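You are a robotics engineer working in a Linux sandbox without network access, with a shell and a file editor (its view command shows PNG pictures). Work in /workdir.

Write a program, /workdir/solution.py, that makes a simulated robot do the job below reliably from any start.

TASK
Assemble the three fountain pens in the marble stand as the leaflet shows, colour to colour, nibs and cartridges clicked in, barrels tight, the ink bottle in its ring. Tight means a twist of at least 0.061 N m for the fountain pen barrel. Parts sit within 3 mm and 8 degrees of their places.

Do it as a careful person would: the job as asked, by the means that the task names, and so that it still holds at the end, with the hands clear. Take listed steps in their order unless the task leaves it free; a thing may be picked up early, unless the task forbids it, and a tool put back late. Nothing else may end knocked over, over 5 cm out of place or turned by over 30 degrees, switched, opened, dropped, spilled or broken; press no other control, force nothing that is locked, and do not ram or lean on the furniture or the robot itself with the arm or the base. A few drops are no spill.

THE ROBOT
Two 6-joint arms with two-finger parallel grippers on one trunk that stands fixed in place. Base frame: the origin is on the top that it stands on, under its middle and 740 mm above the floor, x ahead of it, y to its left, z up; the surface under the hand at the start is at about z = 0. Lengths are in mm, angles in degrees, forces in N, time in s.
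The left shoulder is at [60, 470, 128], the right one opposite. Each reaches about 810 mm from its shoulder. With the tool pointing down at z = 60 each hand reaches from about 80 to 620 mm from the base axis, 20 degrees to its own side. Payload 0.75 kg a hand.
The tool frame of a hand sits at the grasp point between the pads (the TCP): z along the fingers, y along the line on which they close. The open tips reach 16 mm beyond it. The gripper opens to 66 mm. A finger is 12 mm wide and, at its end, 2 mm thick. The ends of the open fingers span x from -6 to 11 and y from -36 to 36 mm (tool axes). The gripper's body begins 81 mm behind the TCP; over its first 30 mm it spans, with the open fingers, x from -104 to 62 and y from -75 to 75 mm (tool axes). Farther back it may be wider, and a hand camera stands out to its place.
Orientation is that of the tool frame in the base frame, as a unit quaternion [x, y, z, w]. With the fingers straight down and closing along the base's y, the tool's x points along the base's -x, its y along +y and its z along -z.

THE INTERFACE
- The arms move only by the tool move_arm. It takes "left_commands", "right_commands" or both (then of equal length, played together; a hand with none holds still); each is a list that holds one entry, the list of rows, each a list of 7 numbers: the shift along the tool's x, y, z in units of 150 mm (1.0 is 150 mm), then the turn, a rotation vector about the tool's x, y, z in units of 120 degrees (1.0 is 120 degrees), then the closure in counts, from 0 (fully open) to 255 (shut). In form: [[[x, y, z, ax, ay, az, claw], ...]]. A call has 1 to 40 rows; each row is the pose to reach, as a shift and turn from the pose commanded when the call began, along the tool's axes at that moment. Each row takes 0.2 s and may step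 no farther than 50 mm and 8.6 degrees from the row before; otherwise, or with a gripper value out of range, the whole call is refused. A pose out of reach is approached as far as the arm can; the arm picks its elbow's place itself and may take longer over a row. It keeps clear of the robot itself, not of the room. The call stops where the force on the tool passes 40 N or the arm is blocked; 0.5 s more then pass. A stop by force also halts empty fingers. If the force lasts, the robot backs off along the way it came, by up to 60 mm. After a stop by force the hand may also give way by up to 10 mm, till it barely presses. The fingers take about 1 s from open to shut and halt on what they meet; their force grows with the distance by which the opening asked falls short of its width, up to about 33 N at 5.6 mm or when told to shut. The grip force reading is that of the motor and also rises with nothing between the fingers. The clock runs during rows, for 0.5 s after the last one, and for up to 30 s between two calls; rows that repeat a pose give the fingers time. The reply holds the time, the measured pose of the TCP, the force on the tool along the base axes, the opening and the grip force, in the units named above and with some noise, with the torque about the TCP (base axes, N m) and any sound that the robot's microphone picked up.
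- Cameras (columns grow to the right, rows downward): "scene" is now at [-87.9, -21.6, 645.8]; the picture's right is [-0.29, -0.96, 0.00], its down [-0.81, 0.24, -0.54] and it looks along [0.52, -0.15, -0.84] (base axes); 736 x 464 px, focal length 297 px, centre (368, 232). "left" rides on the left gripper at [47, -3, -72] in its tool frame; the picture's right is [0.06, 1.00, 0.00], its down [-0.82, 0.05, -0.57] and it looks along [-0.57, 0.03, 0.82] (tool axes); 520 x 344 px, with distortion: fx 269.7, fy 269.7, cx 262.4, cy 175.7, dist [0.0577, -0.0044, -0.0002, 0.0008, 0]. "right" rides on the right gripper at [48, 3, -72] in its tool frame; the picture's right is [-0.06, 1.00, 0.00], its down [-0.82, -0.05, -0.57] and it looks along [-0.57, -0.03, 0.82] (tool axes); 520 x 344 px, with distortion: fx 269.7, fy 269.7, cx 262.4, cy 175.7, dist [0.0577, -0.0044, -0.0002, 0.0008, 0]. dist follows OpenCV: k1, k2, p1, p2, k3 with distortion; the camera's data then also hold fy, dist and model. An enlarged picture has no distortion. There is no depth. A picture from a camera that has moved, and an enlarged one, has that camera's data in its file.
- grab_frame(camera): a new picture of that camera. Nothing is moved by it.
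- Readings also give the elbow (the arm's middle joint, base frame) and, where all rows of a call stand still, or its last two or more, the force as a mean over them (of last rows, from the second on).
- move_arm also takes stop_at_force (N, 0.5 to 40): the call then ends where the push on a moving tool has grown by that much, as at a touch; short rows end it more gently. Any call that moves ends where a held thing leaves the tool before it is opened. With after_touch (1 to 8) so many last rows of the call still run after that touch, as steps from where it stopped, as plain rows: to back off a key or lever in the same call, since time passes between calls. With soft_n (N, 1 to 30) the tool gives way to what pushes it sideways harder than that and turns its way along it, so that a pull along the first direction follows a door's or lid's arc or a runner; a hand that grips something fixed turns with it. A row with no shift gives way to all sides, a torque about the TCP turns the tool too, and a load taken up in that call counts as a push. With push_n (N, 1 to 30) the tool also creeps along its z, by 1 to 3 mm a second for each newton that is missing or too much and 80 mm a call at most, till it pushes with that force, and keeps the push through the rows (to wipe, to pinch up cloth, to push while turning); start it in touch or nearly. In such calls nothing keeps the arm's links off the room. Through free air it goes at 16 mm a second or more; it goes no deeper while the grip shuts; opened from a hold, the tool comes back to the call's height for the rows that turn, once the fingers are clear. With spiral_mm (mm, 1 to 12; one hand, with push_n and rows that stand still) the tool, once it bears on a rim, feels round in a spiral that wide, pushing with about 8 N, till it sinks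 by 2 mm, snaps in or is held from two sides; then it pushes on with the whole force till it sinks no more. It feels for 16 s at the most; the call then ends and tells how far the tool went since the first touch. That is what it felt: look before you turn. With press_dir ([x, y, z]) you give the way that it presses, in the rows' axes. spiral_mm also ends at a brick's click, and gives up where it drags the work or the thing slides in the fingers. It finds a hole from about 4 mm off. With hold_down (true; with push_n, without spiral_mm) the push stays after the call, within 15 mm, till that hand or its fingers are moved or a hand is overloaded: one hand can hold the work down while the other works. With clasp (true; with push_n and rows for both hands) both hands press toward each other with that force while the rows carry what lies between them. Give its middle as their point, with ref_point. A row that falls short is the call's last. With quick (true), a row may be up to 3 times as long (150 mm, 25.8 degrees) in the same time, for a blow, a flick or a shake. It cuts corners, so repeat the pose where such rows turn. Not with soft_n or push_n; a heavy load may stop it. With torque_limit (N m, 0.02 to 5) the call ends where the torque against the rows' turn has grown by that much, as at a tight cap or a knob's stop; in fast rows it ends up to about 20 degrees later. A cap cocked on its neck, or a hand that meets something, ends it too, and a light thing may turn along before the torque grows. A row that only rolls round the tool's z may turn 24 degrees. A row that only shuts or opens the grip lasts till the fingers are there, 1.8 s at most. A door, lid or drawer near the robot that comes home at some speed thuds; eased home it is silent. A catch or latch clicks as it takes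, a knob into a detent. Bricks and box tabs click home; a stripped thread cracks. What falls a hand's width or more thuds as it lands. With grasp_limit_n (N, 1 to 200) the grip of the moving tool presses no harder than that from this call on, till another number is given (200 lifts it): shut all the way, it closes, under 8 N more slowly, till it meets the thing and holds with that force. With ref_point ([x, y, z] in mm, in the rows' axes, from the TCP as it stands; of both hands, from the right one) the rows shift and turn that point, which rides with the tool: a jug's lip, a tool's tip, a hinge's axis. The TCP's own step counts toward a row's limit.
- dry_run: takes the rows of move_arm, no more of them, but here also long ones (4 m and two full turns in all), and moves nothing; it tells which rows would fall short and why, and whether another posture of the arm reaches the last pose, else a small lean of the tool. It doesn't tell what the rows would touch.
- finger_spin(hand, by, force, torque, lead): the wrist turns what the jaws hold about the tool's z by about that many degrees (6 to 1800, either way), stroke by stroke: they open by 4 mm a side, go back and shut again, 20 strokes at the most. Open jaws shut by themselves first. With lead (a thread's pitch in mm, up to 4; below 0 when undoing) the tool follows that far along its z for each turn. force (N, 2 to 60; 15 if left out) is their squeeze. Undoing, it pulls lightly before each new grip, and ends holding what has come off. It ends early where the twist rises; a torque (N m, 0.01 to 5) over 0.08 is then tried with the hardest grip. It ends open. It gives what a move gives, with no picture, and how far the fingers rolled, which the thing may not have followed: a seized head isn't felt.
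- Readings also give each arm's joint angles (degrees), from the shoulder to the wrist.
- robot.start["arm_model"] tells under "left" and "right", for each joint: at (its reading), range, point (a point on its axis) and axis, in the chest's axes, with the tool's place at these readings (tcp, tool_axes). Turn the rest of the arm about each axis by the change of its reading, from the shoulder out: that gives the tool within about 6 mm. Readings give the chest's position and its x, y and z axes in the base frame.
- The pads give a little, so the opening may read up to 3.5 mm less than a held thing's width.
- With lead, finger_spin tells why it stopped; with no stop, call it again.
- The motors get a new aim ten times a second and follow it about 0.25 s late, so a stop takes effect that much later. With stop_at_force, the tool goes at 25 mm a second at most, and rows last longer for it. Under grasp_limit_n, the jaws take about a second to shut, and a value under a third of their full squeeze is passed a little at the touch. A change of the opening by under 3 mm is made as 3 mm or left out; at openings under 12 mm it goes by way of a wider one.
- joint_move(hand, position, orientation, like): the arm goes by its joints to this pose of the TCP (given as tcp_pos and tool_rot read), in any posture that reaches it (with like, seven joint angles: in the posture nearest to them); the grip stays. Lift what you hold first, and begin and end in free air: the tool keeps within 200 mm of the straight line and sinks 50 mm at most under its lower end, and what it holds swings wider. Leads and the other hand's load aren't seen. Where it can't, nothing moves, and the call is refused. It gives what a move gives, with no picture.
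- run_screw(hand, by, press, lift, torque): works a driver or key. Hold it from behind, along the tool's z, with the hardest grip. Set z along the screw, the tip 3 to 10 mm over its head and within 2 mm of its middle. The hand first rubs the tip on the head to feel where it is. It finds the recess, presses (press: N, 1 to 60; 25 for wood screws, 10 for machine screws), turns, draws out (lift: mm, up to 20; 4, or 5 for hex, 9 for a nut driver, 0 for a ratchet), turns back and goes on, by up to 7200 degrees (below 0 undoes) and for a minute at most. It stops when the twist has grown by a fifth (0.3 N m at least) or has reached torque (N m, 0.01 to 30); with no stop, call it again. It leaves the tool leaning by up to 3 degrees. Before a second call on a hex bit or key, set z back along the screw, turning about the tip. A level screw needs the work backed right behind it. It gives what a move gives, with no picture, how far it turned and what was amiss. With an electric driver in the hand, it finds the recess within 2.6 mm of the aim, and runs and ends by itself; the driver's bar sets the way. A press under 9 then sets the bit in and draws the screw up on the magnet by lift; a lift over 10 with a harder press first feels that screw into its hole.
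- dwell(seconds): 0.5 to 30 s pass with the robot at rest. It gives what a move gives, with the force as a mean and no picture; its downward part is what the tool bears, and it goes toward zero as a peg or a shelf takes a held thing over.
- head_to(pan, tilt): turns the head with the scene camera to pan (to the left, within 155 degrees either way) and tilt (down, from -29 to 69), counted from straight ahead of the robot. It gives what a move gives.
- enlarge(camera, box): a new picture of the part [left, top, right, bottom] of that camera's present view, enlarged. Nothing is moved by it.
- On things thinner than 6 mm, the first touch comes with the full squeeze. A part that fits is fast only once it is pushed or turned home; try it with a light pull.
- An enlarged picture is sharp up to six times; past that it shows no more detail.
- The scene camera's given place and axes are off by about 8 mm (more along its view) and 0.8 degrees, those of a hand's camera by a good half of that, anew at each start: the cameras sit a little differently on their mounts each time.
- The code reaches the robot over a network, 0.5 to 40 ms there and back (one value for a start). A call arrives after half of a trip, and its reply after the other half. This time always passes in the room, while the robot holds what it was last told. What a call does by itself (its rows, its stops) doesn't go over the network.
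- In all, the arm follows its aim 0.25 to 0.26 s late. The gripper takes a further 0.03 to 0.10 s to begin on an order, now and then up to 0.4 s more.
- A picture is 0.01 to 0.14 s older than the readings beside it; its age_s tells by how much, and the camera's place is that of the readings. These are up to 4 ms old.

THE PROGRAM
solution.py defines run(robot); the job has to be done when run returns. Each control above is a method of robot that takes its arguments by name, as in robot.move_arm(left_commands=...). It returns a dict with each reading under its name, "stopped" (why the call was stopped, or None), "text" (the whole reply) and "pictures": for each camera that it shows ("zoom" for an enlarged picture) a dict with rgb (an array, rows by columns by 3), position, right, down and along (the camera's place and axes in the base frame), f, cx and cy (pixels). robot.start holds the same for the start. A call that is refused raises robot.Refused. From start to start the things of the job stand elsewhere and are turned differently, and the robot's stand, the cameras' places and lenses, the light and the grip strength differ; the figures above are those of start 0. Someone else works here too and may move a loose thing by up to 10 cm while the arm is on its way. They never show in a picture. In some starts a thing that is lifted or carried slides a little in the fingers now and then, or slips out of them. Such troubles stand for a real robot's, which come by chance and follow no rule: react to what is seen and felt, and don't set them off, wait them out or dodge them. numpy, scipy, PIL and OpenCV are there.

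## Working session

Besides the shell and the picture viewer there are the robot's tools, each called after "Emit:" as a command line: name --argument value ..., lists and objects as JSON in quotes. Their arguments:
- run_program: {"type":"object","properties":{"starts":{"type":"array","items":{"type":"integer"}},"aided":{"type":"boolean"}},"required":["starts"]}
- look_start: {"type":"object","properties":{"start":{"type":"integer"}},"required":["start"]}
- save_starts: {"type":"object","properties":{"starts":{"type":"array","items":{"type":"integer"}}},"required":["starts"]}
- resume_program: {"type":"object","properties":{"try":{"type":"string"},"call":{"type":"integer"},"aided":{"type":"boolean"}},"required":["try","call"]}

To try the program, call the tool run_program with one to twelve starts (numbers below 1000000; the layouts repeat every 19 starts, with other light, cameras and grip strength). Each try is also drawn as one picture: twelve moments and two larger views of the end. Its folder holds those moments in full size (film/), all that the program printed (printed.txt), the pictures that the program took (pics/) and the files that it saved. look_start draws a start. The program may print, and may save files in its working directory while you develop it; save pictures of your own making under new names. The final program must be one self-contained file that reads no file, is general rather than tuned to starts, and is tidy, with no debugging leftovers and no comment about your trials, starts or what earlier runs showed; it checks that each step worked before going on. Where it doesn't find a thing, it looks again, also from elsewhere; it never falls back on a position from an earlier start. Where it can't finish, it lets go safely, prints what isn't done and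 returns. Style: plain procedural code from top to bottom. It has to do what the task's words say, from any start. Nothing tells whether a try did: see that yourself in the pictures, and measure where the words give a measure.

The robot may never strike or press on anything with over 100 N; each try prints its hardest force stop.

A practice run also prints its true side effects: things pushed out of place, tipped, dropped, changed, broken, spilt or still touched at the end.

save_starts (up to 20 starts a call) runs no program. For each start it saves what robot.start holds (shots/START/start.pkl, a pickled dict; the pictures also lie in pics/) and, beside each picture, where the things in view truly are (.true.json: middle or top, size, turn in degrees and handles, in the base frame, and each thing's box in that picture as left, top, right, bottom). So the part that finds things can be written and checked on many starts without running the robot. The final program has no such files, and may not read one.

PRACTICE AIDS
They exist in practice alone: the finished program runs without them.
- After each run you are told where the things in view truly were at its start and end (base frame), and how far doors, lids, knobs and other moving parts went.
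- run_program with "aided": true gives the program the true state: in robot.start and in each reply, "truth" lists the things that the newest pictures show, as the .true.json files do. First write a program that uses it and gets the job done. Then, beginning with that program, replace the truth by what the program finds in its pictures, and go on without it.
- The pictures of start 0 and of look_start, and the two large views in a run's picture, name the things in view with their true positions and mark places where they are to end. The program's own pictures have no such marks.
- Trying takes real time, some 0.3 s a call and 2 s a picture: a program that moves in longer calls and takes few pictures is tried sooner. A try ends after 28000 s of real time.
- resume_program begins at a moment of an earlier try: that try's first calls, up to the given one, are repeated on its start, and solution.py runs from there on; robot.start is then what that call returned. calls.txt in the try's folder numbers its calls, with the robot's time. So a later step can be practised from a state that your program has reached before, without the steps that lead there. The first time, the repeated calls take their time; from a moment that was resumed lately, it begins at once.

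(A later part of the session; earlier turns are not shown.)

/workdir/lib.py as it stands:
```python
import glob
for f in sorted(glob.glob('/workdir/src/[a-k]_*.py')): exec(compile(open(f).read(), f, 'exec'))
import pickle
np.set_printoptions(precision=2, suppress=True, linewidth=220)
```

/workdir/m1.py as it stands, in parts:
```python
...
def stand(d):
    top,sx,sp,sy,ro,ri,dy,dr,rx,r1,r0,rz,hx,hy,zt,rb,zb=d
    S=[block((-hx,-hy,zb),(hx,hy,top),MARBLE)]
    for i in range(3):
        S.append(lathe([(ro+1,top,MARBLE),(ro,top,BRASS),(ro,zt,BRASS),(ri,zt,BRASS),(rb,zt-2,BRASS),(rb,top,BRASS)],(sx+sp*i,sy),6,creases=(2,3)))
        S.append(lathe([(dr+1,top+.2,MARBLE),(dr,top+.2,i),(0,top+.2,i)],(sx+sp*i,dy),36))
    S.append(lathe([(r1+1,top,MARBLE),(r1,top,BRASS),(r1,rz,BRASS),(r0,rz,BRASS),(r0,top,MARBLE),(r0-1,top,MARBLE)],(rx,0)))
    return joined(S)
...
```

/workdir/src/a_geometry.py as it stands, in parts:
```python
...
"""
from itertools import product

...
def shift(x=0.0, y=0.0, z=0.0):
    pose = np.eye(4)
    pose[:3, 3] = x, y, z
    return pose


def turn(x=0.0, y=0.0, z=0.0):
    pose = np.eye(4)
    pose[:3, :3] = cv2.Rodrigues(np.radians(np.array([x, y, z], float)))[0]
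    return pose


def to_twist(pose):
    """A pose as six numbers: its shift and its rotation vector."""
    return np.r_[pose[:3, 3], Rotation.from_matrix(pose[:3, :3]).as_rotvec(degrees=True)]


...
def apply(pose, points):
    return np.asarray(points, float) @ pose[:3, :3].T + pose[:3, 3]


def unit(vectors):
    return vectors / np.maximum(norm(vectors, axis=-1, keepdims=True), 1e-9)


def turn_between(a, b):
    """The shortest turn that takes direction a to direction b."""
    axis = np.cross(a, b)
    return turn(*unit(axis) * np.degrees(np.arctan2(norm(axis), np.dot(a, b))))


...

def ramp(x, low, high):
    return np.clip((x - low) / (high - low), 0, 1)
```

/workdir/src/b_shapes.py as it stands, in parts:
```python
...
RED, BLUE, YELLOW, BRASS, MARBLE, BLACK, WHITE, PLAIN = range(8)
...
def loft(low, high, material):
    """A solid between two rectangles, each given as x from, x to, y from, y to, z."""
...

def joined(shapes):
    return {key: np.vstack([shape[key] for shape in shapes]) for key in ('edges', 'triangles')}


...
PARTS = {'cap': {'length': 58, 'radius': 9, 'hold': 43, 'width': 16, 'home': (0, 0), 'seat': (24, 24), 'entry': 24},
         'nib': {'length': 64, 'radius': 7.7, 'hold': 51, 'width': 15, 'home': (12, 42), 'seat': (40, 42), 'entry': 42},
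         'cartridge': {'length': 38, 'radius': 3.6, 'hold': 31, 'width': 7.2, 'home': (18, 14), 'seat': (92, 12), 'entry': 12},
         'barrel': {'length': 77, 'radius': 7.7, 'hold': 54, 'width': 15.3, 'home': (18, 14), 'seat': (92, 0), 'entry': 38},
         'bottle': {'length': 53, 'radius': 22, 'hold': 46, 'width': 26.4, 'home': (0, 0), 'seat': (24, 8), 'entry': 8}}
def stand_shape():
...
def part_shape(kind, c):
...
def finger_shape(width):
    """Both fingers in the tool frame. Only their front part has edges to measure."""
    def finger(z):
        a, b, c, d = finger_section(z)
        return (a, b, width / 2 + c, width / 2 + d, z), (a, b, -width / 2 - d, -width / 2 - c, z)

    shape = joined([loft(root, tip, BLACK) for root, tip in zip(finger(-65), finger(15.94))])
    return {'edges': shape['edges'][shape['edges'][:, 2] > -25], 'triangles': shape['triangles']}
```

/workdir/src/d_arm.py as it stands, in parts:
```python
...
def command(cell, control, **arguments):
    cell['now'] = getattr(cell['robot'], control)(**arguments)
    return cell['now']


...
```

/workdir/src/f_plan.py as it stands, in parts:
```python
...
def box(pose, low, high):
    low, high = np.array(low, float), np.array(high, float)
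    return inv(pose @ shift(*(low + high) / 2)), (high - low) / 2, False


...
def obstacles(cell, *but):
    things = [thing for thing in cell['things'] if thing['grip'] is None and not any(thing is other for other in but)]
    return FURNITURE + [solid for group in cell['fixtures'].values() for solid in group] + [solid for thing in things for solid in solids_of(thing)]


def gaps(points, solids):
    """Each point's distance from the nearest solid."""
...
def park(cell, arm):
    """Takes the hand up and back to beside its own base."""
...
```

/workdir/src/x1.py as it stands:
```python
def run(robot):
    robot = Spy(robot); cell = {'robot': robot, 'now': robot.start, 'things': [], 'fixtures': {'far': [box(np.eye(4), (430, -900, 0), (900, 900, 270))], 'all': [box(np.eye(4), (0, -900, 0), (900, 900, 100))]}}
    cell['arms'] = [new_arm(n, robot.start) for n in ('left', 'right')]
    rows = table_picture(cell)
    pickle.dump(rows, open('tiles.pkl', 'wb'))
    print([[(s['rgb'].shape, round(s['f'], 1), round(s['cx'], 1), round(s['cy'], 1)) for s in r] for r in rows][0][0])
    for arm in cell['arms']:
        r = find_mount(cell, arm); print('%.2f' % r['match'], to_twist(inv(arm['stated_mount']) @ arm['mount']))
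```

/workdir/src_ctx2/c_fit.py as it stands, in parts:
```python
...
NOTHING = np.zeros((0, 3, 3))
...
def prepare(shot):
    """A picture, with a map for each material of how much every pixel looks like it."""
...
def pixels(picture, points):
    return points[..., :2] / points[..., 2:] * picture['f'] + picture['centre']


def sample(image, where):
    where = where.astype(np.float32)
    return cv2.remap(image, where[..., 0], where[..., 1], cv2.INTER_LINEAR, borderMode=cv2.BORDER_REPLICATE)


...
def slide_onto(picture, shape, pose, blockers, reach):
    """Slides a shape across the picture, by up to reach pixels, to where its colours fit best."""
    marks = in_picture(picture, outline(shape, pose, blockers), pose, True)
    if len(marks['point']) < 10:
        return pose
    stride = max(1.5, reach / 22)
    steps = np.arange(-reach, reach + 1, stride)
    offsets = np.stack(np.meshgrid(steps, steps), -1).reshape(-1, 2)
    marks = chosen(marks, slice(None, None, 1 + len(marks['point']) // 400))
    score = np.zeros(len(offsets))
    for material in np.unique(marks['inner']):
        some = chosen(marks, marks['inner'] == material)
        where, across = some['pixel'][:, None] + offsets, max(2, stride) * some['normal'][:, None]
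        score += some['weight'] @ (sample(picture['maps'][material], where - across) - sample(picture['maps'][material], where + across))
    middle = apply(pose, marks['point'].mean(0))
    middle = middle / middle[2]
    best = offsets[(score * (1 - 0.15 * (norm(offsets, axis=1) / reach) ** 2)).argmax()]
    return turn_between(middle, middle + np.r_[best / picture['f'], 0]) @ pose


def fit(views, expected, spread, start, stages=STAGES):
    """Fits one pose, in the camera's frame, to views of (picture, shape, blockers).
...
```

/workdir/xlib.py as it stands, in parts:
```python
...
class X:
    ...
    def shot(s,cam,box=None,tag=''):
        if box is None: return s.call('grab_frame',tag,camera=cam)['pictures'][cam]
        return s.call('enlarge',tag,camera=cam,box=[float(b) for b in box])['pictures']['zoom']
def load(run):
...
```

Emit:
run_program --starts '[10,11,12,13,14,15,16,17,18]'

```text
start 10: the program ran to its end; ended at 19 s after 27 calls; force stops 0; side effects: none; picture: runs/019_start10/film.png
truly, at the start (base frame, mm): marble pen stand middle [310.0, -4.0, 24.0], turned -2.0 degrees; fountain pen cap middle [347.0, 164.0, 29.0], turned 56.0 degrees; fountain pen cap middle [176.0, -79.0, 29.0], turned -22.0 degrees; fountain pen cap middle [251.0, -132.0, 29.0], turned 53.0 degrees; ink bottle middle [311.0, -398.0, 27.0], turned 84.0 degrees; nib section middle [227.0, 165.0, 44.0], turned 76.0 degrees; ink cartridge middle [332.0, -214.0, 37.0], turned 76.0 degrees; fountain pen barrel middle [398.0, -184.0, 57.0], turned 76.0 degrees; nib section middle [249.0, 252.0, 44.0], turned 76.0 degrees; ink cartridge middle [343.0, -170.0, 37.0], turned 76.0 degrees; fountain pen barrel middle [387.0, -228.0, 57.0],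 turned 76.0 degrees; nib section middle [238.0, 209.0, 44.0], turned 76.0 degrees; ink cartridge middle [353.0, -127.0, 37.0], turned 76.0 degrees; fountain pen barrel middle [409.0, -140.0, 57.0], turned 76.0 degrees; nib holder middle [209.0, 216.0, 27.0], turned -104.0 degrees; cartridge holder middle [372.0, -177.0, 16.0], turned -104.0 degrees
truly, at the end (base frame, mm): marble pen stand middle [310.0, -4.0, 24.0], turned -2.0 degrees; fountain pen cap middle [347.0, 164.0, 29.0], turned 56.0 degrees; fountain pen cap middle [176.0, -79.0, 29.0], turned -22.0 degrees; fountain pen cap middle [251.0, -132.0, 29.0], turned 53.0 degrees; ink bottle middle [311.0, -398.0, 27.0], turned 84.0 degrees; nib section middle [227.0, 165.0, 44.0], turned 76.0 degrees; ink cartridge middle [332.0, -214.0, 37.0], turned 76.0 degrees; fountain pen barrel middle [398.0, -184.0, 57.0], turned 76.0 degrees; nib section middle [249.0, 252.0, 44.0], turned 76.0 degrees; ink cartridge middle [343.0, -170.0, 37.0], turned 76.0 degrees; fountain pen barrel middle [387.0, -228.0, 57.0], turned 76.0 degrees; nib section middle [238.0, 209.0, 44.0], turned 76.0 degrees; ink cartridge middle [353.0, -127.0, 37.0], turned 76.0 degrees; fountain pen barrel middle [409.0, -140.0, 57.0], turned 76.0 degrees; letter block middle [247.0, 465.0, 21.0], turned -90.0 degrees; letter block middle [247.0, 515.0, 21.0], turned -90.0 degrees
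((464, 736, 3), 1000.1, 736.0, 463.9)
0.97 [-1.9  -0.72  1.1  -0.23 -0.    0.14]
0.99 [-0.45  3.08 -7.05  0.05 -0.37 -0.51]

start 11: the program ran to its end; ended at 16 s after 27 calls; force stops 0; side effects: none; picture: runs/019_start11/film.png
truly, at the start (base frame, mm): marble pen stand middle [256.0, -27.0, 24.0], turned 174.0 degrees; fountain pen cap middle [220.0, -150.0, 29.0], turned -180.0 degrees; fountain pen cap middle [65.0, 97.0, 29.0], turned -160.0 degrees; fountain pen cap middle [368.0, -133.0, 29.0], turned -156.0 degrees; ink bottle middle [366.0, 149.0, 27.0], turned 146.0 degrees; nib section middle [245.0, 92.0, 44.0], turned 70.0 degrees; ink cartridge middle [206.0, -399.0, 37.0], turned 80.0 degrees; fountain pen barrel middle [270.0, -365.0, 57.0], turned 80.0 degrees; nib section middle [275.0, 177.0, 44.0], turned 70.0 degrees; ink cartridge middle [214.0, -355.0, 37.0], turned 80.0 degrees; fountain pen barrel middle [262.0, -409.0, 57.0], turned 80.0 degrees; nib section middle [260.0, 135.0, 44.0], turned 70.0 degrees; ink cartridge middle [222.0, -311.0, 37.0], turned 80.0 degrees; fountain pen barrel middle [278.0, -321.0, 57.0], turned 80.0 degrees; thumb nut middle [405.0, 490.0, 7.0], turned 90.0 degrees; letter block middle [313.0, 465.0, 21.0], turned -90.0 degrees
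truly, at the end (base frame, mm): marble pen stand middle [256.0, -27.0, 24.0], turned 174.0 degrees; fountain pen cap middle [220.0, -150.0, 29.0], turned -180.0 degrees; fountain pen cap middle [65.0, 97.0, 29.0], turned -160.0 degrees; fountain pen cap middle [368.0, -133.0, 29.0], turned -156.0 degrees; ink bottle middle [366.0, 149.0, 27.0], turned 146.0 degrees; nib section middle [245.0, 92.0, 44.0], turned 70.0 degrees; ink cartridge middle [206.0, -399.0, 37.0], turned 80.0 degrees; fountain pen barrel middle [270.0, -365.0, 57.0], turned 80.0 degrees; nib section middle [275.0, 177.0, 44.0], turned 70.0 degrees; ink cartridge middle [214.0, -355.0, 37.0], turned 80.0 degrees; fountain pen barrel middle [262.0, -409.0, 57.0], turned 80.0 degrees; nib section middle [260.0, 135.0, 44.0], turned 70.0 degrees; ink cartridge middle [222.0, -311.0, 37.0], turned 80.0 degrees; fountain pen barrel middle [278.0, -321.0, 57.0], turned 80.0 degrees; letter block middle [247.0, 465.0, 21.0], turned -90.0 degrees; letter block middle [247.0, 415.0, 21.0], turned -90.0 degrees
((464, 736, 3), 1000.1, 736.0, 464.0)
0.97 [-0.03  1.99 -1.11 -0.55  0.52  0.01]
0.99 [-1.84  2.95 -9.28 -0.5  -0.15 -0.02]

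start 12: the program ran to its end; ended at 16 s after 27 calls; force stops 0; side effects: none; picture: runs/019_start12/film.png
truly, at the start (base frame, mm): marble pen stand middle [286.0, -131.0, 24.0], turned 0.0 degrees; fountain pen cap middle [417.0, 45.0, 29.0], turned -170.0 degrees; fountain pen cap middle [362.0, 247.0, 29.0], turned -23.0 degrees; fountain pen cap middle [302.0, -25.0, 29.0], turned -165.0 degrees; ink bottle middle [334.0, 78.0, 27.0], turned -155.0 degrees; nib section middle [231.0, 67.0, 44.0], turned 88.0 degrees; ink cartridge middle [124.0, -306.0, 37.0], turned 60.0 degrees; fountain pen barrel middle [196.0, -295.0, 57.0], turned 60.0 degrees; nib section middle [235.0, 157.0, 44.0], turned 88.0 degrees; fountain pen barrel middle [173.0, -334.0, 57.0], turned 60.0 degrees; nib section middle [233.0, 112.0, 44.0], turned 88.0 degrees; fountain pen barrel middle [218.0, -256.0, 57.0], turned 60.0 degrees; letter block middle [313.0, 515.0, 21.0], turned -90.0 degrees; thumb nut middle [405.0, 540.0, 7.0], turned 90.0 degrees; letter block middle [247.0, 465.0, 21.0], turned -90.0 degrees; blue type tray middle [280.0, 490.0, 6.0], turned -90.0 degrees
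truly, at the end (base frame, mm): marble pen stand middle [286.0, -131.0, 24.0], turned 0.0 degrees; fountain pen cap middle [417.0, 45.0, 29.0], turned -170.0 degrees; fountain pen cap middle [362.0, 247.0, 29.0], turned -23.0 degrees; fountain pen cap middle [302.0, -25.0, 29.0], turned -165.0 degrees; ink bottle middle [334.0, 78.0, 27.0], turned -155.0 degrees; nib section middle [231.0, 67.0, 44.0], turned 88.0 degrees; ink cartridge middle [124.0, -306.0, 37.0], turned 60.0 degrees; fountain pen barrel middle [196.0, -295.0, 57.0], turned 60.0 degrees; nib section middle [235.0, 157.0, 44.0], turned 88.0 degrees; ink cartridge middle [146.0, -267.0, 37.0], turned 60.0 degrees; fountain pen barrel middle [173.0, -334.0, 57.0], turned 60.0 degrees; nib section middle [233.0, 112.0, 44.0], turned 88.0 degrees; ink cartridge middle [169.0, -228.0, 37.0], turned 60.0 degrees; fountain pen barrel middle [218.0, -256.0, 57.0], turned 60.0 degrees; letter block middle [247.0, 465.0, 21.0], turned -90.0 degrees; letter block middle [247.0, 515.0, 21.0], turned -90.0 degrees
((464, 736, 3), 999.9, 735.9, 464.0)
0.98 [-0.61  4.36  2.13 -0.23 -0.54  0.02]
0.99 [-0.21 -0.44 -5.43 -0.63 -0.3  -0.1 ]

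start 13: the program ran to its end; ended at 15 s after 27 calls; force stops 0; side effects: none; picture: runs/019_start13/film.png
truly, at the start (base frame, mm): marble pen stand middle [28.0, -204.0, 24.0], turned -81.0 degrees; fountain pen cap middle [505.0, 180.0, 29.0], turned 24.0 degrees; fountain pen cap middle [281.0, -127.0, 29.0], turned -62.0 degrees; fountain pen cap middle [255.0, 25.0, 29.0], turned -19.0 degrees; ink bottle middle [269.0, -39.0, 27.0], turned 45.0 degrees; nib section middle [267.0, 175.0, 44.0], turned 77.0 degrees; ink cartridge middle [269.0, -318.0, 37.0], turned 103.0 degrees; fountain pen barrel middle [314.0, -261.0, 57.0], turned 103.0 degrees; nib section middle [287.0, 263.0, 44.0], turned 77.0 degrees; ink cartridge middle [258.0, -274.0, 37.0], turned 103.0 degrees; fountain pen barrel middle [324.0, -305.0, 57.0], turned 103.0 degrees; nib section middle [277.0, 219.0, 44.0], turned 77.0 degrees; ink cartridge middle [248.0, -230.0, 37.0], turned 103.0 degrees; fountain pen barrel middle [303.0, -217.0, 57.0], turned 103.0 degrees; letter block middle [313.0, 515.0, 21.0], turned -90.0 degrees; thumb nut middle [405.0, 540.0, 7.0], turned 90.0 degrees
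truly, at the end (base frame, mm): marble pen stand middle [28.0, -204.0, 24.0], turned -81.0 degrees; fountain pen cap middle [505.0, 180.0, 29.0], turned 24.0 degrees; fountain pen cap middle [281.0, -127.0, 29.0], turned -62.0 degrees; fountain pen cap middle [255.0, 25.0, 29.0], turned -19.0 degrees; ink bottle middle [269.0, -39.0, 27.0], turned 45.0 degrees; nib section middle [267.0, 175.0, 44.0], turned 77.0 degrees; ink cartridge middle [269.0, -318.0, 37.0], turned 103.0 degrees; fountain pen barrel middle [314.0, -261.0, 57.0], turned 103.0 degrees; nib section middle [287.0, 263.0, 44.0], turned 77.0 degrees; ink cartridge middle [258.0, -274.0, 37.0], turned 103.0 degrees; fountain pen barrel middle [324.0, -305.0, 57.0], turned 103.0 degrees; nib section middle [277.0, 219.0, 44.0], turned 77.0 degrees; ink cartridge middle [248.0, -230.0, 37.0], turned 103.0 degrees; fountain pen barrel middle [303.0, -217.0, 57.0], turned 103.0 degrees; letter block middle [247.0, 465.0, 21.0], turned -90.0 degrees; letter block middle [247.0, 515.0, 21.0], turned -90.0 degrees
((464, 736, 3), 999.8, 736.0, 464.0)
0.97 [-2.44 -0.31  1.94 -0.31  0.    0.41]
0.98 [ 5.67 -0.26  3.02 -0.37 -0.28 -0.14]

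start 14: the program ran to its end; ended at 16 s after 27 calls; force stops 0; side effects: none; picture: runs/019_start14/film.png
truly, at the start (base frame, mm): marble pen stand middle [190.0, -10.0, 24.0], turned 21.0 degrees; fountain pen cap middle [172.0, 265.0, 29.0], turned -178.0 degrees; fountain pen cap middle [306.0, 356.0, 29.0], turned 78.0 degrees; fountain pen cap middle [112.0, 165.0, 29.0], turned -62.0 degrees; ink bottle middle [365.0, -297.0, 27.0], turned 157.0 degrees; nib section middle [327.0, 159.0, 44.0], turned 77.0 degrees; ink cartridge middle [143.0, -260.0, 37.0], turned 110.0 degrees; fountain pen barrel middle [181.0, -198.0, 57.0], turned 110.0 degrees; nib section middle [348.0, 246.0, 44.0], turned 77.0 degrees; ink cartridge middle [127.0, -218.0, 37.0], turned 110.0 degrees; fountain pen barrel middle [196.0, -240.0, 57.0], turned 110.0 degrees; nib section middle [338.0, 203.0, 44.0], turned 77.0 degrees; ink cartridge middle [112.0, -176.0, 37.0], turned 110.0 degrees; fountain pen barrel middle [165.0, -156.0, 57.0], turned 110.0 degrees; letter block middle [313.0, 565.0, 21.0], turned -90.0 degrees; thumb nut middle [405.0, 590.0, 7.0], turned 90.0 degrees
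truly, at the end (base frame, mm): marble pen stand middle [190.0, -10.0, 24.0], turned 21.0 degrees; fountain pen cap middle [172.0, 265.0, 29.0], turned -178.0 degrees; fountain pen cap middle [306.0, 356.0, 29.0], turned 78.0 degrees; fountain pen cap middle [112.0, 165.0, 29.0], turned -62.0 degrees; ink bottle middle [365.0, -297.0, 27.0], turned 157.0 degrees; nib section middle [327.0, 159.0, 44.0], turned 77.0 degrees; ink cartridge middle [143.0, -260.0, 37.0], turned 110.0 degrees; fountain pen barrel middle [181.0, -198.0, 57.0], turned 110.0 degrees; nib section middle [348.0, 246.0, 44.0], turned 77.0 degrees; ink cartridge middle [127.0, -218.0, 37.0], turned 110.0 degrees; fountain pen barrel middle [196.0, -240.0, 57.0], turned 110.0 degrees; nib section middle [338.0, 203.0, 44.0], turned 77.0 degrees; ink cartridge middle [112.0, -176.0, 37.0], turned 110.0 degrees; fountain pen barrel middle [165.0, -156.0, 57.0], turned 110.0 degrees; letter block middle [247.0, 515.0, 21.0], turned -90.0 degrees; letter block middle [247.0, 565.0, 21.0], turned -90.0 degrees
((464, 736, 3), 999.9, 736.0, 464.0)
0.97 [-6.44  1.04  1.84 -0.2  -0.13  0.37]
0.97 [-1.17 -3.04 13.12  0.57 -0.45 -0.04]

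start 15: the program ran to its end; ended at 19 s after 27 calls; force stops 0; side effects: none; picture: runs/019_start15/film.png
truly, at the start (base frame, mm): marble pen stand middle [251.0, 15.0, 24.0], turned -87.0 degrees; fountain pen cap middle [186.0, 258.0, 29.0], turned 16.0 degrees; fountain pen cap middle [362.0, 346.0, 29.0], turned -79.0 degrees; fountain pen cap middle [337.0, 119.0, 29.0], turned 76.0 degrees; ink bottle middle [379.0, 40.0, 27.0], turned 33.0 degrees; nib section middle [375.0, 190.0, 44.0], turned 91.0 degrees; ink cartridge middle [288.0, -308.0, 37.0], turned 98.0 degrees; fountain pen barrel middle [338.0, -255.0, 57.0], turned 98.0 degrees; nib section middle [373.0, 280.0, 44.0], turned 91.0 degrees; ink cartridge middle [282.0, -263.0, 37.0], turned 98.0 degrees; fountain pen barrel middle [344.0, -300.0, 57.0], turned 98.0 degrees; nib section middle [374.0, 235.0, 44.0], turned 91.0 degrees; ink cartridge middle [275.0, -218.0, 37.0], turned 98.0 degrees; fountain pen barrel middle [332.0, -210.0, 57.0], turned 98.0 degrees; nib holder middle [344.0, 234.0, 27.0], turned -89.0 degrees; fountain pen leaflet middle [580.0, 15.0, 133.0], turned -92.0 degrees
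truly, at the end (base frame, mm): marble pen stand middle [251.0, 15.0, 24.0], turned -87.0 degrees; fountain pen cap middle [186.0, 258.0, 29.0], turned 16.0 degrees; fountain pen cap middle [362.0, 346.0, 29.0], turned -79.0 degrees; fountain pen cap middle [337.0, 119.0, 29.0], turned 76.0 degrees; ink bottle middle [379.0, 40.0, 27.0], turned 33.0 degrees; nib section middle [375.0, 190.0, 44.0], turned 91.0 degrees; ink cartridge middle [288.0, -308.0, 37.0], turned 98.0 degrees; fountain pen barrel middle [338.0, -255.0, 57.0], turned 98.0 degrees; nib section middle [373.0, 280.0, 44.0], turned 91.0 degrees; ink cartridge middle [282.0, -263.0, 37.0], turned 98.0 degrees; fountain pen barrel middle [344.0, -300.0, 57.0], turned 98.0 degrees; nib section middle [374.0, 235.0, 44.0], turned 91.0 degrees; ink cartridge middle [275.0, -218.0, 37.0], turned 98.0 degrees; fountain pen barrel middle [332.0, -210.0, 57.0], turned 98.0 degrees; letter block middle [247.0, 515.0, 21.0], turned -90.0 degrees; letter block middle [247.0, 565.0, 21.0], turned -90.0 degrees
((464, 736, 3), 1000.0, 736.0, 464.0)
0.99 [-1.84 -1.98 -1.64 -0.36 -0.26 -0.6 ]
0.99 [ 3.52  1.21  4.54  0.1  -0.29 -0.09]

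start 16: the program ran to its end; ended at 19 s after 27 calls; force stops 0; side effects: none; picture: runs/019_start16/film.png
truly, at the start (base frame, mm): marble pen stand middle [181.0, 20.0, 24.0], turned -122.0 degrees; fountain pen cap middle [81.0, 253.0, 29.0], turned -112.0 degrees; fountain pen cap middle [307.0, 44.0, 29.0], turned 143.0 degrees; fountain pen cap middle [392.0, 144.0, 29.0], turned -38.0 degrees; ink bottle middle [396.0, -117.0, 27.0], turned 42.0 degrees; nib section middle [277.0, 236.0, 44.0], turned 95.0 degrees; ink cartridge middle [284.0, -314.0, 37.0], turned 124.0 degrees; fountain pen barrel middle [306.0, -245.0, 57.0], turned 124.0 degrees; nib section middle [270.0, 326.0, 44.0], turned 95.0 degrees; ink cartridge middle [258.0, -277.0, 37.0], turned 124.0 degrees; fountain pen barrel middle [331.0, -282.0, 57.0], turned 124.0 degrees; nib section middle [274.0, 281.0, 44.0], turned 95.0 degrees; ink cartridge middle [233.0, -240.0, 37.0], turned 124.0 degrees; fountain pen barrel middle [280.0, -208.0, 57.0], turned 124.0 degrees; fountain pen leaflet middle [594.0, 17.0, 133.0], turned -98.0 degrees; cartridge holder middle [283.0, -260.0, 16.0], turned -56.0 degrees
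truly, at the end (base frame, mm): marble pen stand middle [181.0, 20.0, 24.0], turned -122.0 degrees; fountain pen cap middle [81.0, 253.0, 29.0], turned -112.0 degrees; fountain pen cap middle [307.0, 44.0, 29.0], turned 143.0 degrees; fountain pen cap middle [392.0, 144.0, 29.0], turned -38.0 degrees; ink bottle middle [396.0, -117.0, 27.0], turned 42.0 degrees; nib section middle [277.0, 236.0, 44.0], turned 95.0 degrees; ink cartridge middle [284.0, -314.0, 37.0], turned 124.0 degrees; fountain pen barrel middle [306.0, -245.0, 57.0], turned 124.0 degrees; nib section middle [270.0, 326.0, 44.0], turned 95.0 degrees; ink cartridge middle [258.0, -277.0, 37.0], turned 124.0 degrees; fountain pen barrel middle [331.0, -282.0, 57.0], turned 124.0 degrees; nib section middle [274.0, 281.0, 44.0], turned 95.0 degrees; ink cartridge middle [233.0, -240.0, 37.0], turned 124.0 degrees; fountain pen barrel middle [280.0, -208.0, 57.0], turned 124.0 degrees; letter block middle [247.0, 515.0, 21.0], turned -90.0 degrees; letter block middle [247.0, 565.0, 21.0], turned -90.0 degrees
((464, 736, 3), 1000.0, 736.0, 463.9)
0.98 [-2.43 -4.23  5.77 -0.35  0.15 -0.01]
0.99 [ 1.46  2.14 -4.04 -0.29  0.1  -0.17]

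start 17: the program ran to its end; ended at 18 s after 27 calls; force stops 0; side effects: none; picture: runs/019_start17/film.png
truly, at the start (base frame, mm): marble pen stand middle [273.0, -28.0, 24.0], turned -86.0 degrees; fountain pen cap middle [366.0, 125.0, 29.0], turned -40.0 degrees; fountain pen cap middle [142.0, -68.0, 29.0], turned 151.0 degrees; fountain pen cap middle [85.0, -81.0, 29.0], turned 59.0 degrees; ink bottle middle [75.0, -197.0, 27.0], turned -33.0 degrees; nib section middle [259.0, 162.0, 44.0], turned 105.0 degrees; fountain pen barrel middle [291.0, -259.0, 57.0], turned 89.0 degrees; nib section middle [236.0, 249.0, 44.0], turned 105.0 degrees; fountain pen barrel middle [290.0, -304.0, 57.0], turned 89.0 degrees; nib section middle [248.0, 205.0, 44.0], turned 105.0 degrees; fountain pen barrel middle [292.0, -214.0, 57.0], turned 89.0 degrees; nib holder middle [219.0, 198.0, 27.0], turned -75.0 degrees; fountain pen leaflet middle [553.0, 6.0, 133.0], turned -98.0 degrees; cartridge holder middle [264.0, -258.0, 16.0], turned -91.0 degrees
truly, at the end (base frame, mm): marble pen stand middle [273.0, -28.0, 24.0], turned -86.0 degrees; fountain pen cap middle [366.0, 125.0, 29.0], turned -40.0 degrees; fountain pen cap middle [142.0, -68.0, 29.0], turned 151.0 degrees; fountain pen cap middle [85.0, -81.0, 29.0], turned 59.0 degrees; ink bottle middle [75.0, -197.0, 27.0], turned -33.0 degrees; nib section middle [259.0, 162.0, 44.0], turned 105.0 degrees; ink cartridge middle [233.0, -303.0, 37.0], turned 89.0 degrees; fountain pen barrel middle [291.0, -259.0, 57.0], turned 89.0 degrees; nib section middle [236.0, 249.0, 44.0], turned 105.0 degrees; ink cartridge middle [234.0, -258.0, 37.0], turned 89.0 degrees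; fountain pen barrel middle [290.0, -304.0, 57.0], turned 89.0 degrees; nib section middle [248.0, 205.0, 44.0], turned 105.0 degrees; ink cartridge middle [235.0, -213.0, 37.0], turned 89.0 degrees; fountain pen barrel middle [292.0, -214.0, 57.0], turned 89.0 degrees; letter block middle [247.0, 465.0, 21.0], turned -90.0 degrees; letter block middle [247.0, 515.0, 21.0], turned -90.0 degrees
((464, 736, 3), 999.7, 736.0, 463.9)
0.97 [ 2.8   3.67  6.05 -0.14  0.22  0.36]
0.99 [ 3.24  0.71 -6.28 -0.31 -0.3   0.17]

start 18: the program ran to its end; ended at 16 s after 27 calls; force stops 0; side effects: none; picture: runs/019_start18/film.png
truly, at the start (base frame, mm): marble pen stand middle [275.0, -26.0, 24.0], turned -86.0 degrees; fountain pen cap middle [220.0, 325.0, 29.0], turned -63.0 degrees; fountain pen cap middle [94.0, -52.0, 29.0], turned 180.0 degrees; fountain pen cap middle [378.0, 2.0, 29.0], turned -44.0 degrees; ink bottle middle [388.0, -113.0, 27.0], turned 1.0 degrees; nib section middle [122.0, 135.0, 44.0], turned 56.0 degrees; ink cartridge middle [294.0, -284.0, 37.0], turned 65.0 degrees; fountain pen barrel middle [365.0, -267.0, 57.0], turned 65.0 degrees; nib section middle [173.0, 209.0, 44.0], turned 56.0 degrees; ink cartridge middle [313.0, -243.0, 37.0], turned 65.0 degrees; fountain pen barrel middle [346.0, -308.0, 57.0], turned 65.0 degrees; nib section middle [148.0, 172.0, 44.0], turned 56.0 degrees; ink cartridge middle [333.0, -202.0, 37.0], turned 65.0 degrees; fountain pen barrel middle [384.0, -227.0, 57.0], turned 65.0 degrees; letter block middle [313.0, 515.0, 21.0], turned -90.0 degrees; thumb nut middle [405.0, 540.0, 7.0], turned 90.0 degrees
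truly, at the end (base frame, mm): marble pen stand middle [275.0, -26.0, 24.0], turned -86.0 degrees; fountain pen cap middle [220.0, 325.0, 29.0], turned -63.0 degrees; fountain pen cap middle [94.0, -52.0, 29.0], turned 180.0 degrees; fountain pen cap middle [378.0, 2.0, 29.0], turned -44.0 degrees; ink bottle middle [388.0, -113.0, 27.0], turned 1.0 degrees; nib section middle [122.0, 135.0, 44.0], turned 56.0 degrees; ink cartridge middle [294.0, -284.0, 37.0], turned 65.0 degrees; fountain pen barrel middle [365.0, -267.0, 57.0], turned 65.0 degrees; nib section middle [173.0, 209.0, 44.0], turned 56.0 degrees; ink cartridge middle [313.0, -243.0, 37.0], turned 65.0 degrees; fountain pen barrel middle [346.0, -308.0, 57.0], turned 65.0 degrees; nib section middle [148.0, 172.0, 44.0], turned 56.0 degrees; ink cartridge middle [333.0, -202.0, 37.0], turned 65.0 degrees; fountain pen barrel middle [384.0, -227.0, 57.0], turned 65.0 degrees; letter block middle [247.0, 465.0, 21.0], turned -90.0 degrees; letter block middle [247.0, 515.0, 21.0], turned -90.0 degrees
((464, 736, 3), 999.8, 735.9, 464.0)
0.97 [ 0.44  1.04  1.02  0.25  0.4  -0.23]
0.98 [ 0.64 -0.57  0.87 -0.19  0.2  -0.14]
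```

```bash
cd /workdir
cat > sv.py <<'E'
from lib import *
import glob, json
def mosaic(s):
    rows=pickle.load(open(glob.glob(f'/workdir/runs/01[89]_start{s}/tiles.pkl')[0],'rb')); a=rows[0][0]
    return {**a,'rgb':np.vstack([np.hstack([t['rgb'] for t in r]) for r in rows])}
def truth(s):
    T={}
    for f in glob.glob(f'/workdir/shots/{s}/pics/*.true.json'):
        for t in json.load(open(f))['things']: T[(t['name'],tuple(t['centre']))]=t
    return list(T.values())
E
python3 - <<'E'
from sv import *
s=mosaic(18); p=prepare(s); m=p['maps']
im=np.vstack([s['rgb'],(np.dstack([m[0],m[2],m[1]])*255).astype(np.uint8)[100:800],(np.dstack([m[4],m[5],m[6]])*255).astype(np.uint8)[0:800]])
cv2.imwrite('tmp/a.png',cv2.resize(im[:,:,::-1],None,fx=.75,fy=.75,interpolation=cv2.INTER_AREA))
E
```

```text
(no output)
```

View /workdir/tmp/a.png

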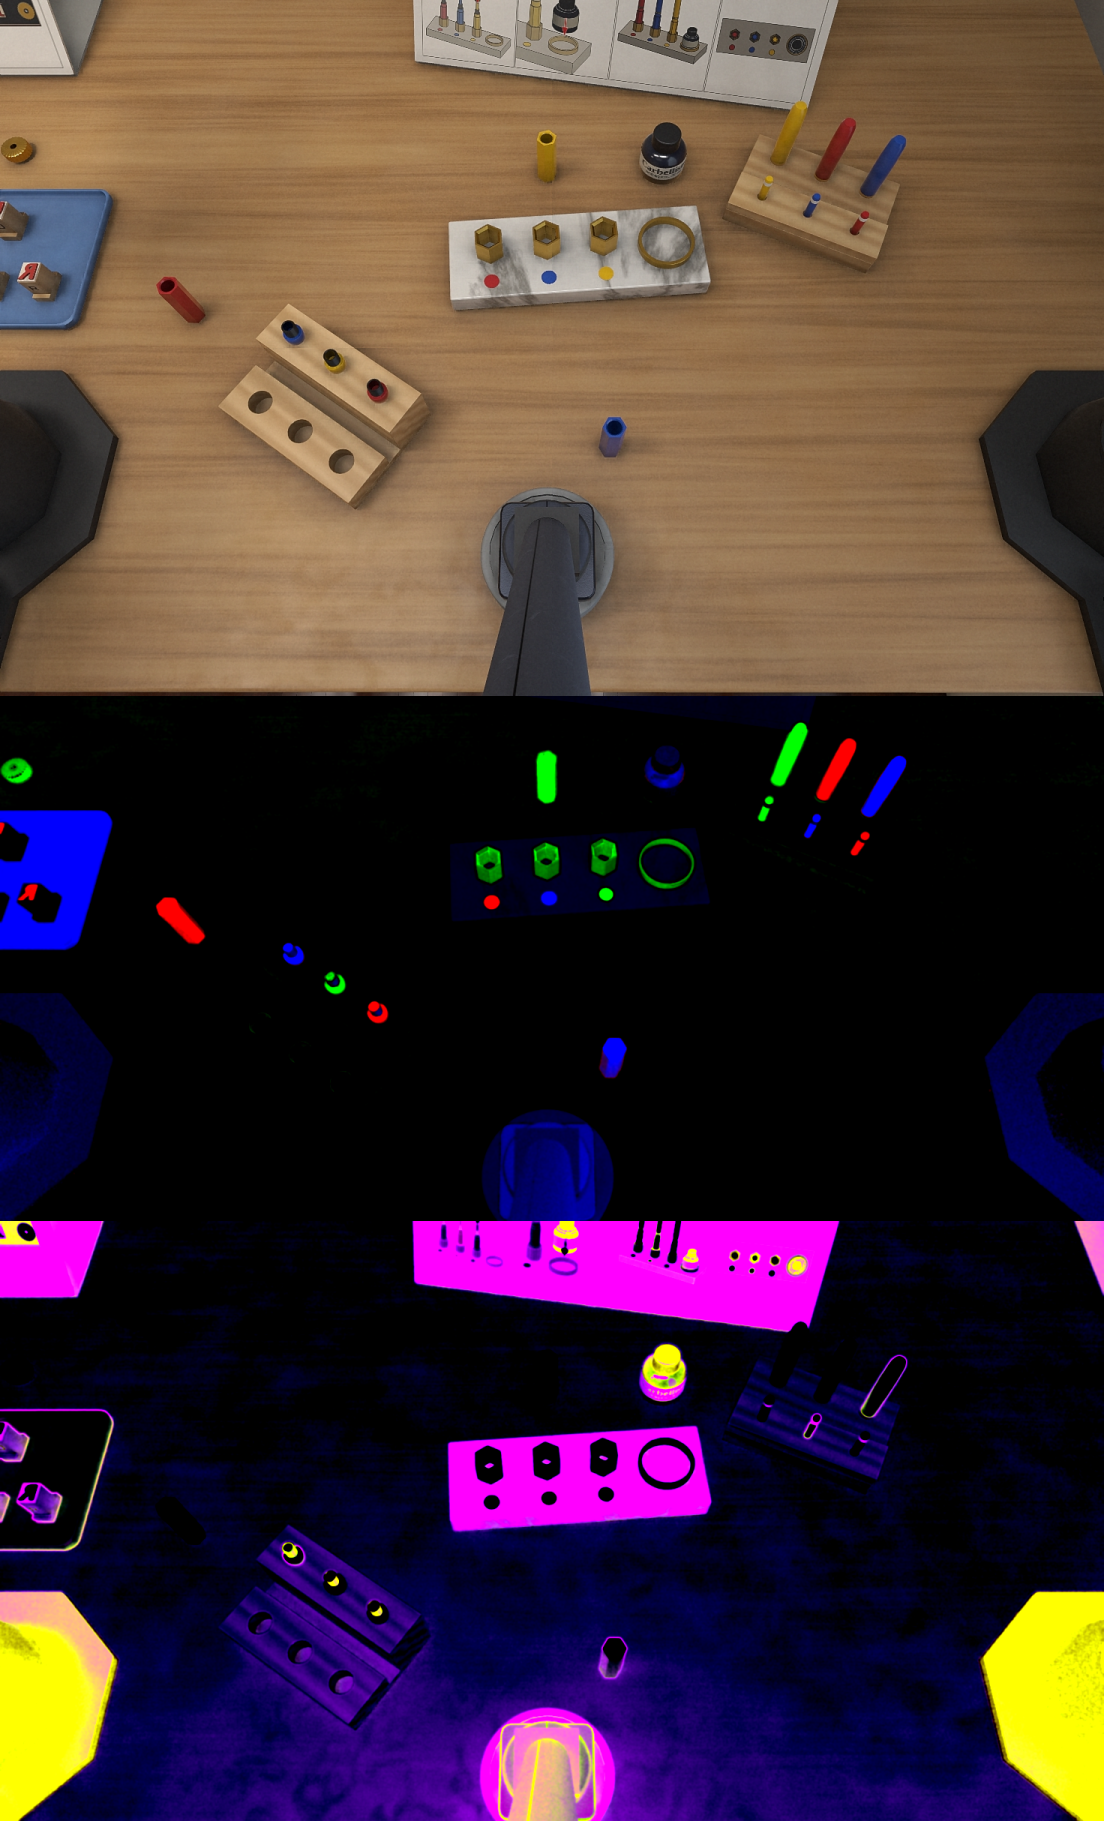

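```bash
cd /workdir; python3 - <<'E'
p='/workdir/src/c_fit.py'; s=open(p).read()
s=s.replace('''to where its colours fit best."""''','''to where its colours fit best. Also gives how well."""''')
s=s.replace('''    if len(marks['point']) < 10:
        return pose
''','''    if len(marks['point']) < 10:
        return pose, 0.0
''')
s=s.replace('''    best = offsets[(score * (1 - 0.15 * (norm(offsets, axis=1) / reach) ** 2)).argmax()]
    return turn_between(middle, middle + np.r_[best / picture['f'], 0]) @ pose
''','''    best = (score * (1 - 0.15 * (norm(offsets, axis=1) / reach) ** 2)).argmax()
    return turn_between(middle, middle + np.r_[offsets[best] / picture['f'], 0]) @ pose, score[best] / marks['weight'].sum()
''')
open(p,'w').write(s)
p='/workdir/src/b_shapes.py'; s=open(p).read()
s=s.replace('''def joined(''','''def above(shape, height):
    return {**shape, 'edges': shape['edges'][shape['edges'][:, 2] >= height]}


def joined(''')
s=s.replace('''    shape = joined([loft(root, tip, BLACK) for root, tip in zip(finger(-65), finger(15.94))])
    return {'edges': shape['edges'][shape['edges'][:, 2] > -25], 'triangles': shape['triangles']}
''','''    return above(joined([loft(root, tip, BLACK) for root, tip in zip(finger(-65), finger(15.94))]), -25)
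''')
open(p,'w').write(s)
p='/workdir/src/a_geometry.py'; s=open(p).read()
s=s.replace('''def ramp(''','''def heading_of(vector):
    return np.degrees(np.arctan2(vector[1], vector[0]))


def ramp(''').replace("import product","import combinations, product")
open(p,'w').write(s)
E
cat > src/g_find.py <<'E'
# ---------------------------------------------------------------- finding things from afar

def table_picture(cell, pan=0, tilt=66):
    """One sharp picture of the work area from the head, put together from four enlarged ones."""
    for arm in cell['arms']:
        park(cell, arm)
    command(cell, 'head_to', pan=pan, tilt=tilt)
    whole = cell['robot'].start['pictures']['scene']
    x, y = whole['cx'], whole['cy']
    height, width = np.array(whole['rgb'].shape[:2]) * min(whole['f'] / 1000, 0.48)
    rows = [[cell['robot'].enlarge(camera='scene', box=[float(v) for v in (left, top, left + width, top + height)])['pictures']['zoom']
             for left in (x - width, x)] for top in (y - height, y)]
    return prepare({**rows[0][0], 'rgb': np.vstack([np.hstack([shot['rgb'] for shot in row]) for row in rows])})


def on_plane(picture, where, height):
    """The point at a height that a pixel shows."""
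    ray = picture['pose'][:3, :3] @ np.r_[(where - picture['centre']) / picture['f'], 1]
    return picture['pose'][:3, 3] + ray * (height - picture['pose'][2, 3]) / ray[2]


def pale_places(picture, height, inside, outside, yaws):
    """Where a pattern that is pale inside and not pale outside lies flat at a height, as (score, pose), the best first."""
    grid = np.moveaxis(np.mgrid[-100:660:4, -540:540:4, height:height + 1], 0, -1)[:, :, 0]
    pale = sample(picture['maps'][WHITE], pixels(picture, apply(inv(picture['pose']), grid)))
    around = np.moveaxis(np.mgrid[-260:261:4, -260:261:4, 0:1], 0, -1)[:, :, 0]
    found = []
    for yaw in yaws:
        x, y, _ = np.moveaxis(apply(turn(z=-yaw), around), -1, 0)
        plus, minus = inside(x, y), outside(x, y)
        score = cv2.filter2D(pale, -1, (plus / plus.sum() - minus / minus.sum()).astype(np.float32), borderType=cv2.BORDER_CONSTANT)
        place = grid[np.unravel_index(score.argmax(), score.shape)]
        found.append((score.max(), shift(*place[:2]) @ turn(z=yaw)))
    return sorted(found, key=lambda entry: -entry[0])


def find_leaflet(cell, picture):
    """The leaflet leans back from a straight lower edge; the hands have to keep off it."""
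    def sheet(x, y):
        return (x > 0) & (x < 24) & (np.abs(y) < 210)

    def beside(x, y):
        return (x > -24) & (x < np.where(np.abs(y) > 214, 24, 0)) & (np.abs(y) < 255)

    score, pose = pale_places(picture, 0, sheet, beside, range(-45, 46, 2))[0]
    if score > 0.55:
        cell['fixtures']['leaflet'] = [box(pose @ turn(y=24), (-4, -218, 0), (120, 218, 302))]


def find_stand(cell, picture, stand):
    """Finds the stand, and takes the camera's error along its view out of the picture."""
    def slab(x, y):
        return (np.abs(x) < 114) & (np.abs(y) < 38)

    def beside(x, y):
        return (np.abs(x) < 140) & (np.abs(y) < 64) & ((np.abs(x) > 126) | (np.abs(y) > 50))

    results = []
    for (_, pose), flip in product(pale_places(picture, 14, slab, beside, range(0, 180, 4))[:3], (0, 180)):
        expected = inv(picture['pose']) @ pose @ turn(z=flip)
        start = slide_onto(picture, stand['shape'], expected, NOTHING, 20)[0]
        spread = np.diag(np.square([15, 15, 15, 1, 1, 4.0]))
        results.append(fit([(picture, stand['shape'], NOTHING)], expected, spread, start, ((8, False), (5, False), (3, False), (2, False), (1, True))))
    best = max(results, key=lambda result: result['match'])
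    if best['match'] < 0.5:
        return False
    pose = picture['pose'] @ best['pose']
    ray = pose[:3, 3] - picture['pose'][:3, 3]
    correction = shift(*-ray * pose[2, 3] / ray[2])
    picture['pose'] = correction @ picture['pose']
    put_thing(cell, stand, shift(*(correction @ pose)[:2, 3]) @ turn(z=heading_of(pose[:3, 0])))
    return True


def sightings(cell, picture, part, postures, solids):
    """Where a part may be in one of these postures, each a pose over the origin and a hidden depth. Gives (score, pose, depth)."""
    length = PARTS[part['kind']]['length']
    likeness = cv2.blur(picture['maps'][part['colour']], (4, 4))
    tiles = cv2.dilate(likeness, np.ones((20, 20), np.uint8))[10::20, 10::20] > 0.6
    eye, to_camera, found = picture['pose'][:3, 3], inv(picture['pose']), []

    def is_hidden(points):
        return (gaps(points[:, None] + unit(eye - points)[:, None] * np.arange(0, 400, 4)[:, None], solids).min(1) < 0).mean() > 0.5

    for seed in np.argwhere(tiles)[:, ::-1] * 20 + 10:
        if is_hidden(on_plane(picture, seed, 0)[None] + [0, 0, 1]) and is_hidden(on_plane(picture, seed, 60)[None]):
            continue
        for posture, sunk in postures:
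            axis = np.array([(0, 0, z) for z in np.linspace(sunk + 2, length - 2, 3)])
            middle = apply(posture, axis[1])
            pose = shift(*on_plane(picture, seed, middle[2]) - middle) @ posture
            seen, score = slide_onto(picture, above(part['shape'], sunk), to_camera @ pose, NOTHING, 18)
            pose = shift(*on_plane(picture, pixels(picture, apply(seen, axis[1])), middle[2]) - middle) @ posture
            if score > 0.2 and not is_hidden(apply(pose, axis)):
                found.append((score, pose, sunk))
    found.sort(key=lambda entry: -entry[0])
    return [a for k, a in enumerate(found) if all(norm(a[1][:3, 3] - b[1][:3, 3]) > 10 for b in found[:k])][:6]


E
cat > s1.py <<'E'
from sv import *
import sys,time
def put_thing(cell,t,pose): t['pose']=pose
import builtins
globals_=find_stand.__globals__; globals_['put_thing']=put_thing
NAME=dict(cap='pen cap',nib='nib section',cartridge='ink cartridge',barrel='barrel',bottle='ink bottle')
for s in map(int,sys.argv[1:]):
    t0=time.time(); p=prepare(mosaic(s)); T=truth(s); cell={'things':[],'fixtures':{}}
    find_leaflet(cell,p); st={'kind':'stand','shape':stand_shape(),'grip':None}; ok=find_stand(cell,p,st); cell['things'].append(st)
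    ts=[t for t in T if 'stand' in t['name']][0]; d=st['pose'][:2,3]-ts['centre'][:2]
    lf=[t for t in T if 'pen leaflet' in t['name']]; L=inv(cell['fixtures']['leaflet'][0][0])@shift(-58,0,-151)
    print(s,ok,d,round(heading_of(st['pose'][:3,0])-ts['yaw'],1),'leaflet',L[:2,3],round(heading_of(L[:3,0])),lf and (lf[0]['centre'],lf[0]['yaw'],lf[0]['size']),round(time.time()-t0,1))
    for kind in('barrel','cartridge','nib','cap','bottle'):
        line=''
        for c in([RED,BLUE,YELLOW] if kind!='bottle' else [BLACK]):
            part={'kind':kind,'colour':c,'shape':part_shape(kind,c)}; h,sunk=PARTS[kind]['home']
            F=sightings(cell,p,part,[(shift(z=h),sunk)],obstacles(cell))
            tt=np.array([t['centre'][:2] for t in T if NAME[kind] in t['name']]+[[1e4,1e4]])
            e=[norm(tt-(f[1][:2,3]-d),axis=1).min() for f in F]
            line+=' | '+' '.join(('%.2f(%.0f)'%(f[0],x) if x<12 else '%.2f'%f[0]) for f,x in list(zip(F,e))[:4])
        print('  ',kind,line)
    print(round(time.time()-t0,1))
E
python3 s1.py 0 7 13 18
```

```text
Traceback (most recent call last):
  File "/workdir/s1.py", line 10, in <module>
    ts=[t for t in T if 'stand' in t['name']][0]; d=st['pose'][:2,3]-ts['centre'][:2]
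                                                    ~~^^^^^^^^
KeyError: 'pose'
```

```bash
cd /workdir; cat > s2.py <<'E'
from sv import *
import sys
G=fit.__globals__; _f=fit
def f2(*a,**k):
    r=_f(*a,**k); print((a[0][0][0]['pose']@a[1])[:3,3],to_twist(a[0][0][0]['pose']@r['pose']),round(r['match'],2),round(r['length'])); return r
G['fit']=f2; G['put_thing']=lambda c,t,p:0
for s in map(int,sys.argv[1:]):
    p=prepare(mosaic(s)); print([t for t in truth(s) if 'stand' in t['name']][0]['centre']); find_stand({},p,{'shape':stand_shape()})
ims=[]
for s in range(19):
    m=mosaic(s); p=prepare(m); ims.append(cv2.resize(np.hstack([m['rgb'],(np.dstack([p['maps'][4],p['maps'][5],p['maps'][6]])*255).astype(np.uint8)]),None,fx=.2,fy=.2,interpolation=cv2.INTER_AREA))
ims+=[0*ims[0]]*2
cv2.imwrite('tmp/a.png',np.vstack([np.hstack(ims[i:i+3]) for i in range(0,21,3)])[:,:,::-1])
E
python3 s2.py 0
```

```text
[226.0, -106.0, 24.0]
[ 620. -288.    0.] [ 622.01 -279.03    1.18   -0.04    0.01   90.29] 0.18 315
[ 620. -288.    0.] [ 622.8  -278.85   -0.58   -0.06   -0.07  -88.47] 0.17 363
[ 620. -256.    0.] [ 616.75 -242.83   -9.24   -0.05    0.02   88.02] 0.14 546
[ 620. -256.    0.] [ 614.84 -241.54   -8.46   -0.12   -0.1   -92.26] 0.14 584
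[ 620. -280.   -0.] [ 622.31 -273.12   -0.59    0.23   -0.02   97.19] 0.24 386
[ 620. -280.   -0.] [ 619.26 -272.76    2.07   -0.01    0.08  -82.73] 0.23 373
```

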